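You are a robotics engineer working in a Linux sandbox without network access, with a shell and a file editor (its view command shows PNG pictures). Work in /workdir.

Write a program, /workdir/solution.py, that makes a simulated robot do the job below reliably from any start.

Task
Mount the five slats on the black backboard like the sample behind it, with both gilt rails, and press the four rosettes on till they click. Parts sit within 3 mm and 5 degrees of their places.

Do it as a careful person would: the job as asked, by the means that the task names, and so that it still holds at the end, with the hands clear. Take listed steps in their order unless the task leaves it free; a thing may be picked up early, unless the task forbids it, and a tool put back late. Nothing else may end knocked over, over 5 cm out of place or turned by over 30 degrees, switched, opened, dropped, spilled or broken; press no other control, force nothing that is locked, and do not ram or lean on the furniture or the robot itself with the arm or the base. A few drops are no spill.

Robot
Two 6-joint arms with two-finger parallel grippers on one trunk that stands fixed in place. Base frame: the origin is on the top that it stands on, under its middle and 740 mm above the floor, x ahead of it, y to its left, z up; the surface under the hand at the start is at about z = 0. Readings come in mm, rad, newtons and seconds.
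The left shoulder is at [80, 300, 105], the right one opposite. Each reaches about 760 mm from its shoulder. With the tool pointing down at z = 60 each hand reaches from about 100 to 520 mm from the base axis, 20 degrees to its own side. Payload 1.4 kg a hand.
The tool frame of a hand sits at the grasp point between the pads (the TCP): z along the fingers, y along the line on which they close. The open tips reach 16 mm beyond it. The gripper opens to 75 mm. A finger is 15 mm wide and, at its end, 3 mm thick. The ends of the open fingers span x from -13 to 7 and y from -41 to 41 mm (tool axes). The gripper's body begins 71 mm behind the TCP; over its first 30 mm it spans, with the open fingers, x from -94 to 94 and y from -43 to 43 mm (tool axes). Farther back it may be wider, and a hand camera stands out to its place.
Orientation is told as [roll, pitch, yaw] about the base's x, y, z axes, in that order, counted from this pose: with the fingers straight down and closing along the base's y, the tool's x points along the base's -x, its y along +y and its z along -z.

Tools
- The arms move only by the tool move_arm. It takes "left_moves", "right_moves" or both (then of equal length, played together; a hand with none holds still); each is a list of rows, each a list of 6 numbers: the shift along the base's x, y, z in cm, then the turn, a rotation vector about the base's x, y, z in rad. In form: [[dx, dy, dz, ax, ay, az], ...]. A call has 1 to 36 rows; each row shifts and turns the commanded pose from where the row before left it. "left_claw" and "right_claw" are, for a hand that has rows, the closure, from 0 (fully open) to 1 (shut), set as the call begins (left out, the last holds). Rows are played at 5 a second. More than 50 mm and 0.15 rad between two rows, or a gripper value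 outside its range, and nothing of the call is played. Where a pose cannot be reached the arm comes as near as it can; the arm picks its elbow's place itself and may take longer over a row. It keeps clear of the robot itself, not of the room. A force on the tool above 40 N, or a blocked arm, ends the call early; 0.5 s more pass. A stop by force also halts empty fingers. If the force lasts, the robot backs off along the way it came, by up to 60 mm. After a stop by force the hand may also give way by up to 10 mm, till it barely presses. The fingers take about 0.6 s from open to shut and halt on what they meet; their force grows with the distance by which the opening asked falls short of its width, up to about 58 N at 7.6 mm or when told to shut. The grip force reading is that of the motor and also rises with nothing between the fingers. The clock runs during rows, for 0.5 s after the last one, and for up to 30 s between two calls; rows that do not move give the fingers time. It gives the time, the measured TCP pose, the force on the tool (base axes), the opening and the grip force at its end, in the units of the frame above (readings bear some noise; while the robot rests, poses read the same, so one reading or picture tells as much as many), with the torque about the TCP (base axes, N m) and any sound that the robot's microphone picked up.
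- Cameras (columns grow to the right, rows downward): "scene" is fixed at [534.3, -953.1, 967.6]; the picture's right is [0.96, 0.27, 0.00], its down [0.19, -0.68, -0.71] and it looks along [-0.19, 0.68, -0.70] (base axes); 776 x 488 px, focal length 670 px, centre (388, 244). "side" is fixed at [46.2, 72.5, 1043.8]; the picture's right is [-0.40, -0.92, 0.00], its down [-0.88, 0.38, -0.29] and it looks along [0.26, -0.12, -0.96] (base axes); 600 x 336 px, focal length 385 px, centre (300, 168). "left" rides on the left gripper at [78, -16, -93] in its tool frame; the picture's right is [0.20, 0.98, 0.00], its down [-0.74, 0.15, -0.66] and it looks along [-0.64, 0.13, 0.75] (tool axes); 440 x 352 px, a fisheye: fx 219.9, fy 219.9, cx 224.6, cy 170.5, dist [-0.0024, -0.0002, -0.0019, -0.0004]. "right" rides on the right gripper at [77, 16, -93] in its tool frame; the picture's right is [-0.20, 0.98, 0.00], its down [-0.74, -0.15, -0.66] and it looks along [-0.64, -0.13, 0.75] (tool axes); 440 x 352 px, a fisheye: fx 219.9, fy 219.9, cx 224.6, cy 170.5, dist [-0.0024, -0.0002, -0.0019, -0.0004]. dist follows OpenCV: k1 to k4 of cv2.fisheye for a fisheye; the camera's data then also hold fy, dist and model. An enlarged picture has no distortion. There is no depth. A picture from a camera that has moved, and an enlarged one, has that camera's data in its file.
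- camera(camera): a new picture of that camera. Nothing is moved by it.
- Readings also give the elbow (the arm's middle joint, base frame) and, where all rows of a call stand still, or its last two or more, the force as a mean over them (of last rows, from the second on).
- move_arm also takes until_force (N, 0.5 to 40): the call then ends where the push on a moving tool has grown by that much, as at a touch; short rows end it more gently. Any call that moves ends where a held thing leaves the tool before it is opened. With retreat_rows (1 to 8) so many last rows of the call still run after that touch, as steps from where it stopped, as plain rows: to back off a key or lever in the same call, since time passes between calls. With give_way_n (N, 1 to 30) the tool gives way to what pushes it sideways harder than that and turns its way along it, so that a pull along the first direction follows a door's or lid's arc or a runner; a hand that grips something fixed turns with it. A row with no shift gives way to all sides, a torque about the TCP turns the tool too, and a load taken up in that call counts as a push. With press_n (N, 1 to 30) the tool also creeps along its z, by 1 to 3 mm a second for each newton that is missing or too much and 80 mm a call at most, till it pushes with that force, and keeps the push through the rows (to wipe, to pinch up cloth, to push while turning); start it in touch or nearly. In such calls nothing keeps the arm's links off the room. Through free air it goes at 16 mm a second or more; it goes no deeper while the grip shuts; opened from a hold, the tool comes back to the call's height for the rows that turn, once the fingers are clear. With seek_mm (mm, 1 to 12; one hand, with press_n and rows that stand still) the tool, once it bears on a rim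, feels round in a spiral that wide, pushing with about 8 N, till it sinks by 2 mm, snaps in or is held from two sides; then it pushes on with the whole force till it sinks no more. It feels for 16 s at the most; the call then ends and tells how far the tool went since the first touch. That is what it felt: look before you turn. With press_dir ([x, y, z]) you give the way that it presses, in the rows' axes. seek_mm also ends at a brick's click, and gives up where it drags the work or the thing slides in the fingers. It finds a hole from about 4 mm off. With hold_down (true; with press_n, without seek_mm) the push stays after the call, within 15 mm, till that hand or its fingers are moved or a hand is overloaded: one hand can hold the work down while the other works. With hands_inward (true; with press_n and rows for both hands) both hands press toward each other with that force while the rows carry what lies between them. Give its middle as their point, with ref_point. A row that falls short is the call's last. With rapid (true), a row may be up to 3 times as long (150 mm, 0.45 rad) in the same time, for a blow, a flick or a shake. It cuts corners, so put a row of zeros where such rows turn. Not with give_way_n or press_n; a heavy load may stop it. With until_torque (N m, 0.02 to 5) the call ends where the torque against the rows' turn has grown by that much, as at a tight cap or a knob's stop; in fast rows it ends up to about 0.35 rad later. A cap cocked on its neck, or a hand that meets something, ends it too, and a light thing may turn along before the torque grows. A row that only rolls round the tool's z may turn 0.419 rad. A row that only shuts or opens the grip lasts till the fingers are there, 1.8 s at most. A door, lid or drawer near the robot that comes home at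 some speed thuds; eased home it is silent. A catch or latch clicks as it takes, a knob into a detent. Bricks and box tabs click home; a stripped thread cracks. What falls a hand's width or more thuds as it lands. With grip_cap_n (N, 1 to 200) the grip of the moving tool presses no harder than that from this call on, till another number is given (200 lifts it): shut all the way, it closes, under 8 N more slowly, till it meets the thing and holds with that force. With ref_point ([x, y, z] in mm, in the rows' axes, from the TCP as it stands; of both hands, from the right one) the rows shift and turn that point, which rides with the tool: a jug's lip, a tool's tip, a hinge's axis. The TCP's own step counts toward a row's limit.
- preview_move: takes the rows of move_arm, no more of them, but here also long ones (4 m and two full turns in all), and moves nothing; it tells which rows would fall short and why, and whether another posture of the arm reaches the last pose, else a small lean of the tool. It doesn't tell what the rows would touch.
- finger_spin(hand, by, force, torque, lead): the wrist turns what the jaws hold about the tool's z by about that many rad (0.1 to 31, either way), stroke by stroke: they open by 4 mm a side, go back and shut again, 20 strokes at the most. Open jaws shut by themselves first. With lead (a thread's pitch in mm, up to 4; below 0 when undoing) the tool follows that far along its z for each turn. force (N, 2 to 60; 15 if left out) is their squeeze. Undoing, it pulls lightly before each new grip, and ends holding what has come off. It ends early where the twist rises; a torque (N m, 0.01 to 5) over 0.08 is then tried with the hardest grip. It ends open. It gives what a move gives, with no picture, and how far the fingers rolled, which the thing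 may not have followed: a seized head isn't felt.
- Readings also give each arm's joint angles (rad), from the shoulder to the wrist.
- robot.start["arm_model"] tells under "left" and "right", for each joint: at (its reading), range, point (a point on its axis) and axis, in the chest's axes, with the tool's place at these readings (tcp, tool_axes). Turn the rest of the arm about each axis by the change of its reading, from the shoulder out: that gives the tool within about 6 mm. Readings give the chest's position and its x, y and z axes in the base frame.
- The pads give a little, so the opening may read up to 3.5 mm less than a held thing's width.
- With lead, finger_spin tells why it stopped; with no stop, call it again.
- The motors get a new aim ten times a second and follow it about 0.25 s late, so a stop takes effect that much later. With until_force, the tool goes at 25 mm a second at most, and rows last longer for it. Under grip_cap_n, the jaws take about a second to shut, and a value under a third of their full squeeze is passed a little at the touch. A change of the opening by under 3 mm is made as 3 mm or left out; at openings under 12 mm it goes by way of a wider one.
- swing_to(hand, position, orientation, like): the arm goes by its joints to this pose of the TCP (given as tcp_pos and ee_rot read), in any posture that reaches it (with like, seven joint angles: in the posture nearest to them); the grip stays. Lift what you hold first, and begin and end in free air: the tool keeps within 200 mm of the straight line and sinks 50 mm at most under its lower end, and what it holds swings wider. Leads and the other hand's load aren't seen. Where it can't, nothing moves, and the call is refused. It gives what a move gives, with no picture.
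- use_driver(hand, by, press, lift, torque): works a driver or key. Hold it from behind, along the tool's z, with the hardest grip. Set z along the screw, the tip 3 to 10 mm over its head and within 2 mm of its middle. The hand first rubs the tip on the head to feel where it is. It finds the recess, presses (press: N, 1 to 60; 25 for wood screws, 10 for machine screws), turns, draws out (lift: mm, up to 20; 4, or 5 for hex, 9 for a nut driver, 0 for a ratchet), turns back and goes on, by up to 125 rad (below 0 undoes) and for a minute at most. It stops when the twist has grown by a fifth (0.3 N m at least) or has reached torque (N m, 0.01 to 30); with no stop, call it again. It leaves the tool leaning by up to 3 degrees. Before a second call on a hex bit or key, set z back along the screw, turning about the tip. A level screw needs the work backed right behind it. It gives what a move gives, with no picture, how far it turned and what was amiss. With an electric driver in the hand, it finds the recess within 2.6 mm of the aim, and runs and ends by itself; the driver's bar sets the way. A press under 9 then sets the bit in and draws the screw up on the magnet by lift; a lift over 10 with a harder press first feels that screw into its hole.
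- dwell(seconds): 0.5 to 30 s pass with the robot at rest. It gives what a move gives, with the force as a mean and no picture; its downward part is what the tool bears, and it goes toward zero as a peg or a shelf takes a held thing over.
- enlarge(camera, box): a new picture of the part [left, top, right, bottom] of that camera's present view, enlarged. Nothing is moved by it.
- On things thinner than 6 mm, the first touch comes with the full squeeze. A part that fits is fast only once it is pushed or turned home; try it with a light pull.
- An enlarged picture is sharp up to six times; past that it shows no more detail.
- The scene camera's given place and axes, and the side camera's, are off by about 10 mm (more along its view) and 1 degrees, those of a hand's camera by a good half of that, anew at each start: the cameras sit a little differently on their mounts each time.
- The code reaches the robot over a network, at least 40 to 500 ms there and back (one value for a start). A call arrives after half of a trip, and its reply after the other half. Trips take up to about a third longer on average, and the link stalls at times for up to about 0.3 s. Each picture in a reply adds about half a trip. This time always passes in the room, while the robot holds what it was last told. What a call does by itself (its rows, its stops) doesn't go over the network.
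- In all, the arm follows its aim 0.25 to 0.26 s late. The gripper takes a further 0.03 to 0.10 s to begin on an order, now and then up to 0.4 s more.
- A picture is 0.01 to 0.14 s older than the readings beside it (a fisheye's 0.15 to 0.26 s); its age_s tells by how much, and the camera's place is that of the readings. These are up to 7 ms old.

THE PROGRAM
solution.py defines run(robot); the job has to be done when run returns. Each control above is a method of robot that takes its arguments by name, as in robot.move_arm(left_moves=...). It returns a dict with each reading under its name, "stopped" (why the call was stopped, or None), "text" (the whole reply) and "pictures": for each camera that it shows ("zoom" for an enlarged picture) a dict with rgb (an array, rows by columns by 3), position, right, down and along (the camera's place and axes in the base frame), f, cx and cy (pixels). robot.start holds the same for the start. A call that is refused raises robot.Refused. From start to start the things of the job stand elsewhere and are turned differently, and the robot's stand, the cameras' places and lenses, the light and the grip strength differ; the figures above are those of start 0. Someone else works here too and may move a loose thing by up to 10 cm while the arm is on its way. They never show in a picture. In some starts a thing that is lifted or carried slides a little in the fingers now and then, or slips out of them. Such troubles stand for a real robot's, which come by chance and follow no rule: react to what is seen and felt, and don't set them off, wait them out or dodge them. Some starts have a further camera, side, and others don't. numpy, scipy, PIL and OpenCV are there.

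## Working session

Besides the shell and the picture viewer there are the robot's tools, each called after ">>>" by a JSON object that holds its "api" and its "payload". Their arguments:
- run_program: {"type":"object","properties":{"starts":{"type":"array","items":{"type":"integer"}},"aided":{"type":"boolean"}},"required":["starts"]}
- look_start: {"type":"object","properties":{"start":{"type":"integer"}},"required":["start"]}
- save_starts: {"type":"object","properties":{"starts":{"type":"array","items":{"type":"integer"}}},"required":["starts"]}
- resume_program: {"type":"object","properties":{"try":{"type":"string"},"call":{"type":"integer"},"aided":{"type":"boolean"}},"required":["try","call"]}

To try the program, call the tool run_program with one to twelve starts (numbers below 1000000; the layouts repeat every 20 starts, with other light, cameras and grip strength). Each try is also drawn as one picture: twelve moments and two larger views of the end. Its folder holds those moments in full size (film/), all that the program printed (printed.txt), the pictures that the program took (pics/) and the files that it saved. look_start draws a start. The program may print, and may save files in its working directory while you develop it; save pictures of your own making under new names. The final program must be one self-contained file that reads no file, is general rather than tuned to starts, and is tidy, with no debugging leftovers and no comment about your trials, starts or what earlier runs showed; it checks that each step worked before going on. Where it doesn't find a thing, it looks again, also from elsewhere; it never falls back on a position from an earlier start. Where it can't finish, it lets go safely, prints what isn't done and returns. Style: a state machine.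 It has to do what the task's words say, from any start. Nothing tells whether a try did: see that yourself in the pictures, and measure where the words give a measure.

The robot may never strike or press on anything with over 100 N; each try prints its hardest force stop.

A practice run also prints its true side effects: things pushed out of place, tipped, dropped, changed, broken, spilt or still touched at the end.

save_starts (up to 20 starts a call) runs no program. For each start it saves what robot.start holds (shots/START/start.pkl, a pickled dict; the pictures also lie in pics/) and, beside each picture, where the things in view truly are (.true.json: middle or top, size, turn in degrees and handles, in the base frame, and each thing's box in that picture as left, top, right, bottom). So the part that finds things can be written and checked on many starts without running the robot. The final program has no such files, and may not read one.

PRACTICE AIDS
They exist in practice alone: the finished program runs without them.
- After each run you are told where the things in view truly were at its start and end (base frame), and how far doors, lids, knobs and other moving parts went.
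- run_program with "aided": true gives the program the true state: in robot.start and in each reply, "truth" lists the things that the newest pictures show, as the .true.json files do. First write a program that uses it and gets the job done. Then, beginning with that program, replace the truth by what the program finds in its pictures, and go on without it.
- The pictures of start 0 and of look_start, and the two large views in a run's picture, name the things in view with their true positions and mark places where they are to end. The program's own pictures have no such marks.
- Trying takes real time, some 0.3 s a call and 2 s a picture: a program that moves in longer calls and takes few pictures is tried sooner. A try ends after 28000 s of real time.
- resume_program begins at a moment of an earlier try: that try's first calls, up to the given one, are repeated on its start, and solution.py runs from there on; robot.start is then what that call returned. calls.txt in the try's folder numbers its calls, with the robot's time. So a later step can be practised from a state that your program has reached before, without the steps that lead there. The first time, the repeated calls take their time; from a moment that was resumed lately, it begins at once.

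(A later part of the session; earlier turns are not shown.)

View /workdir/tmp/s_a.png

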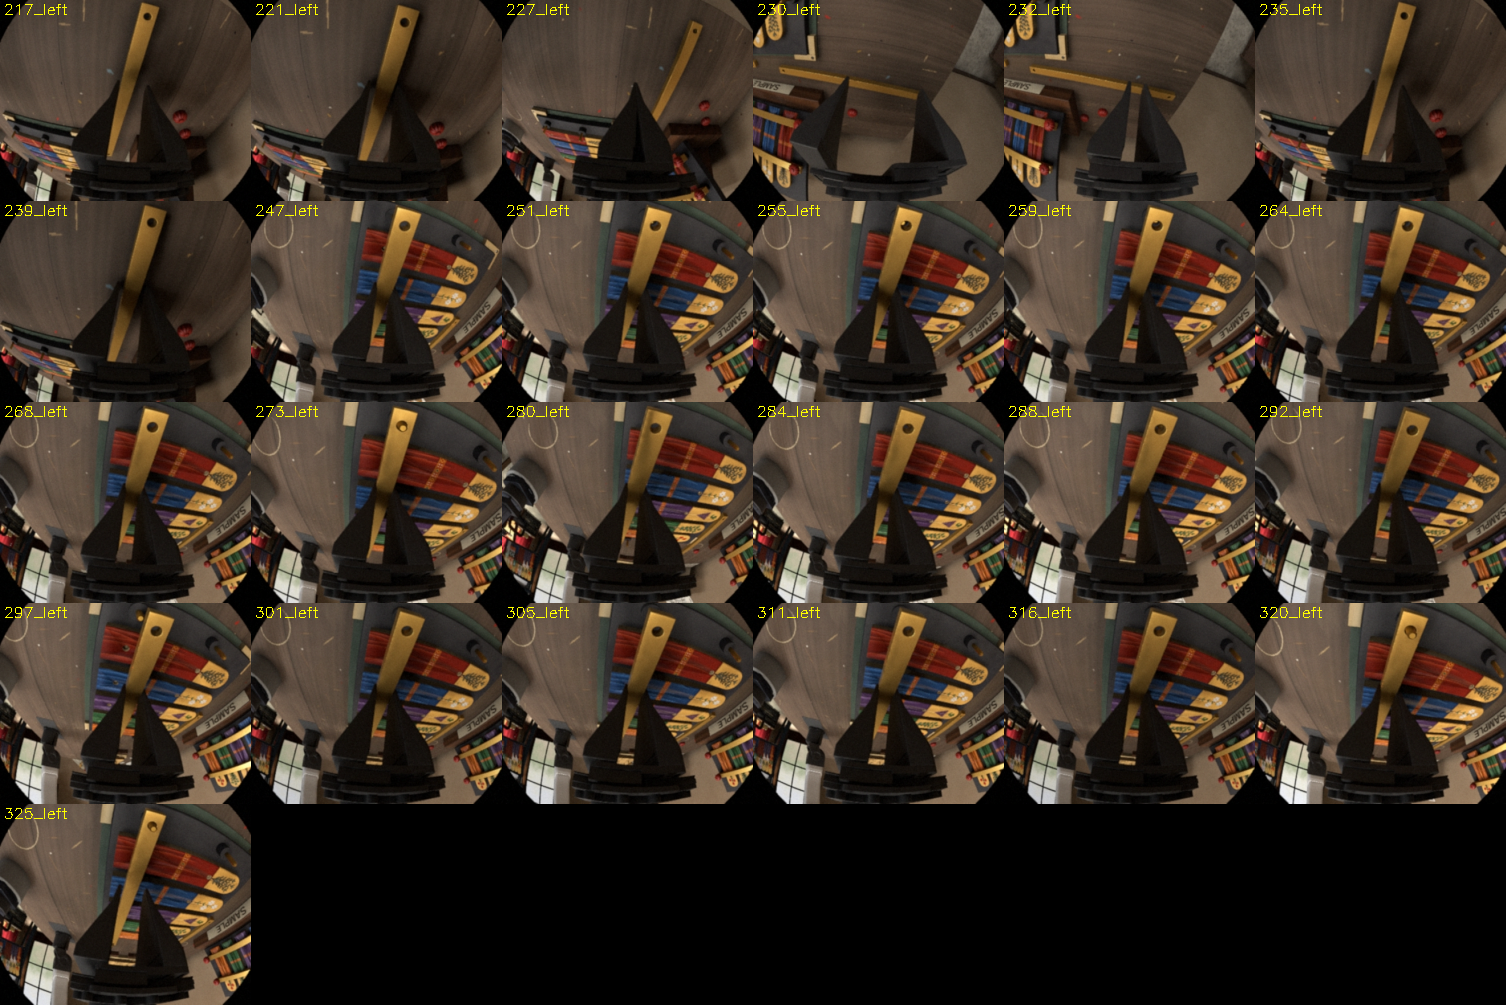

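View /workdir/tmp/s_b.png

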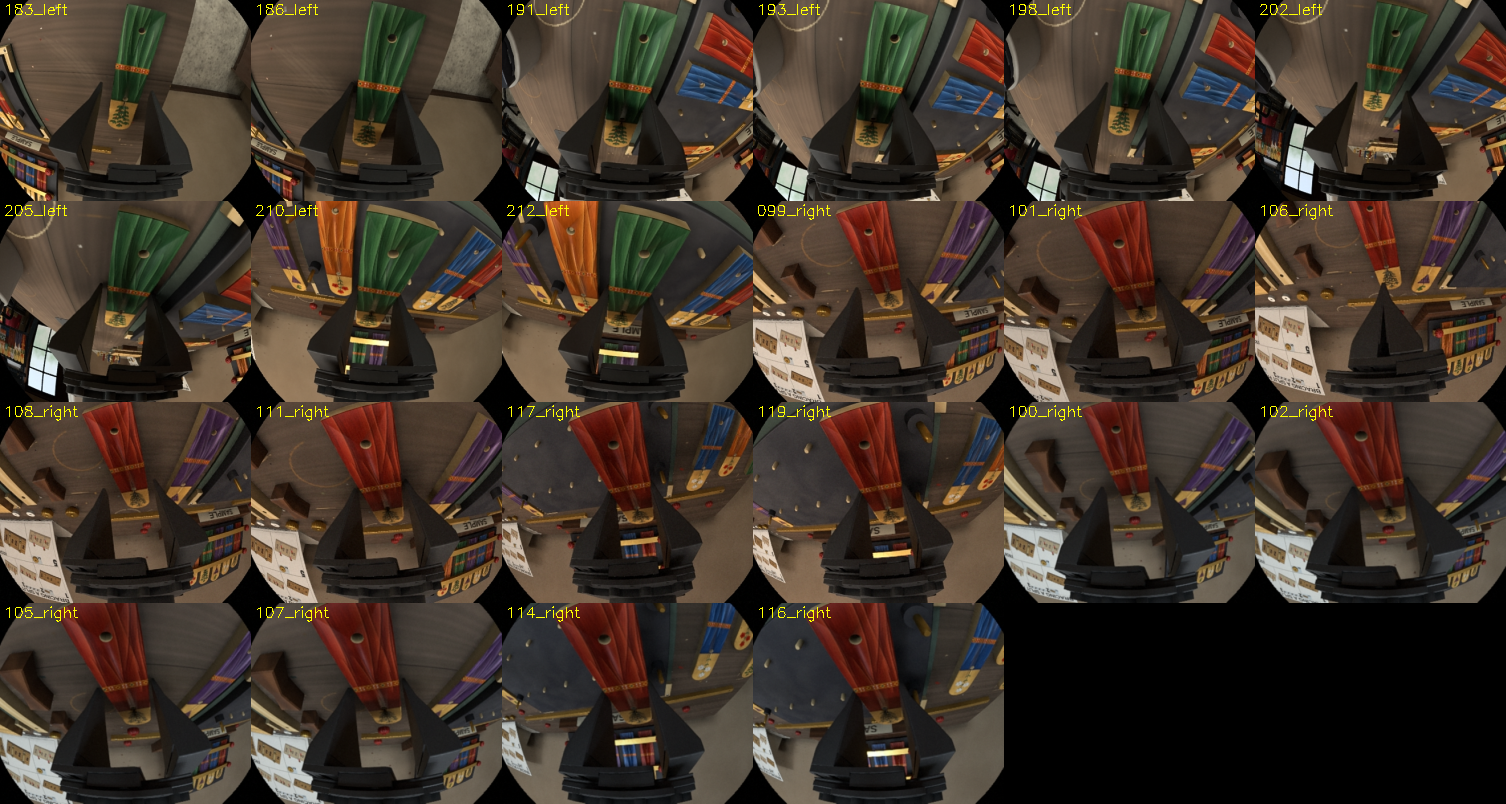

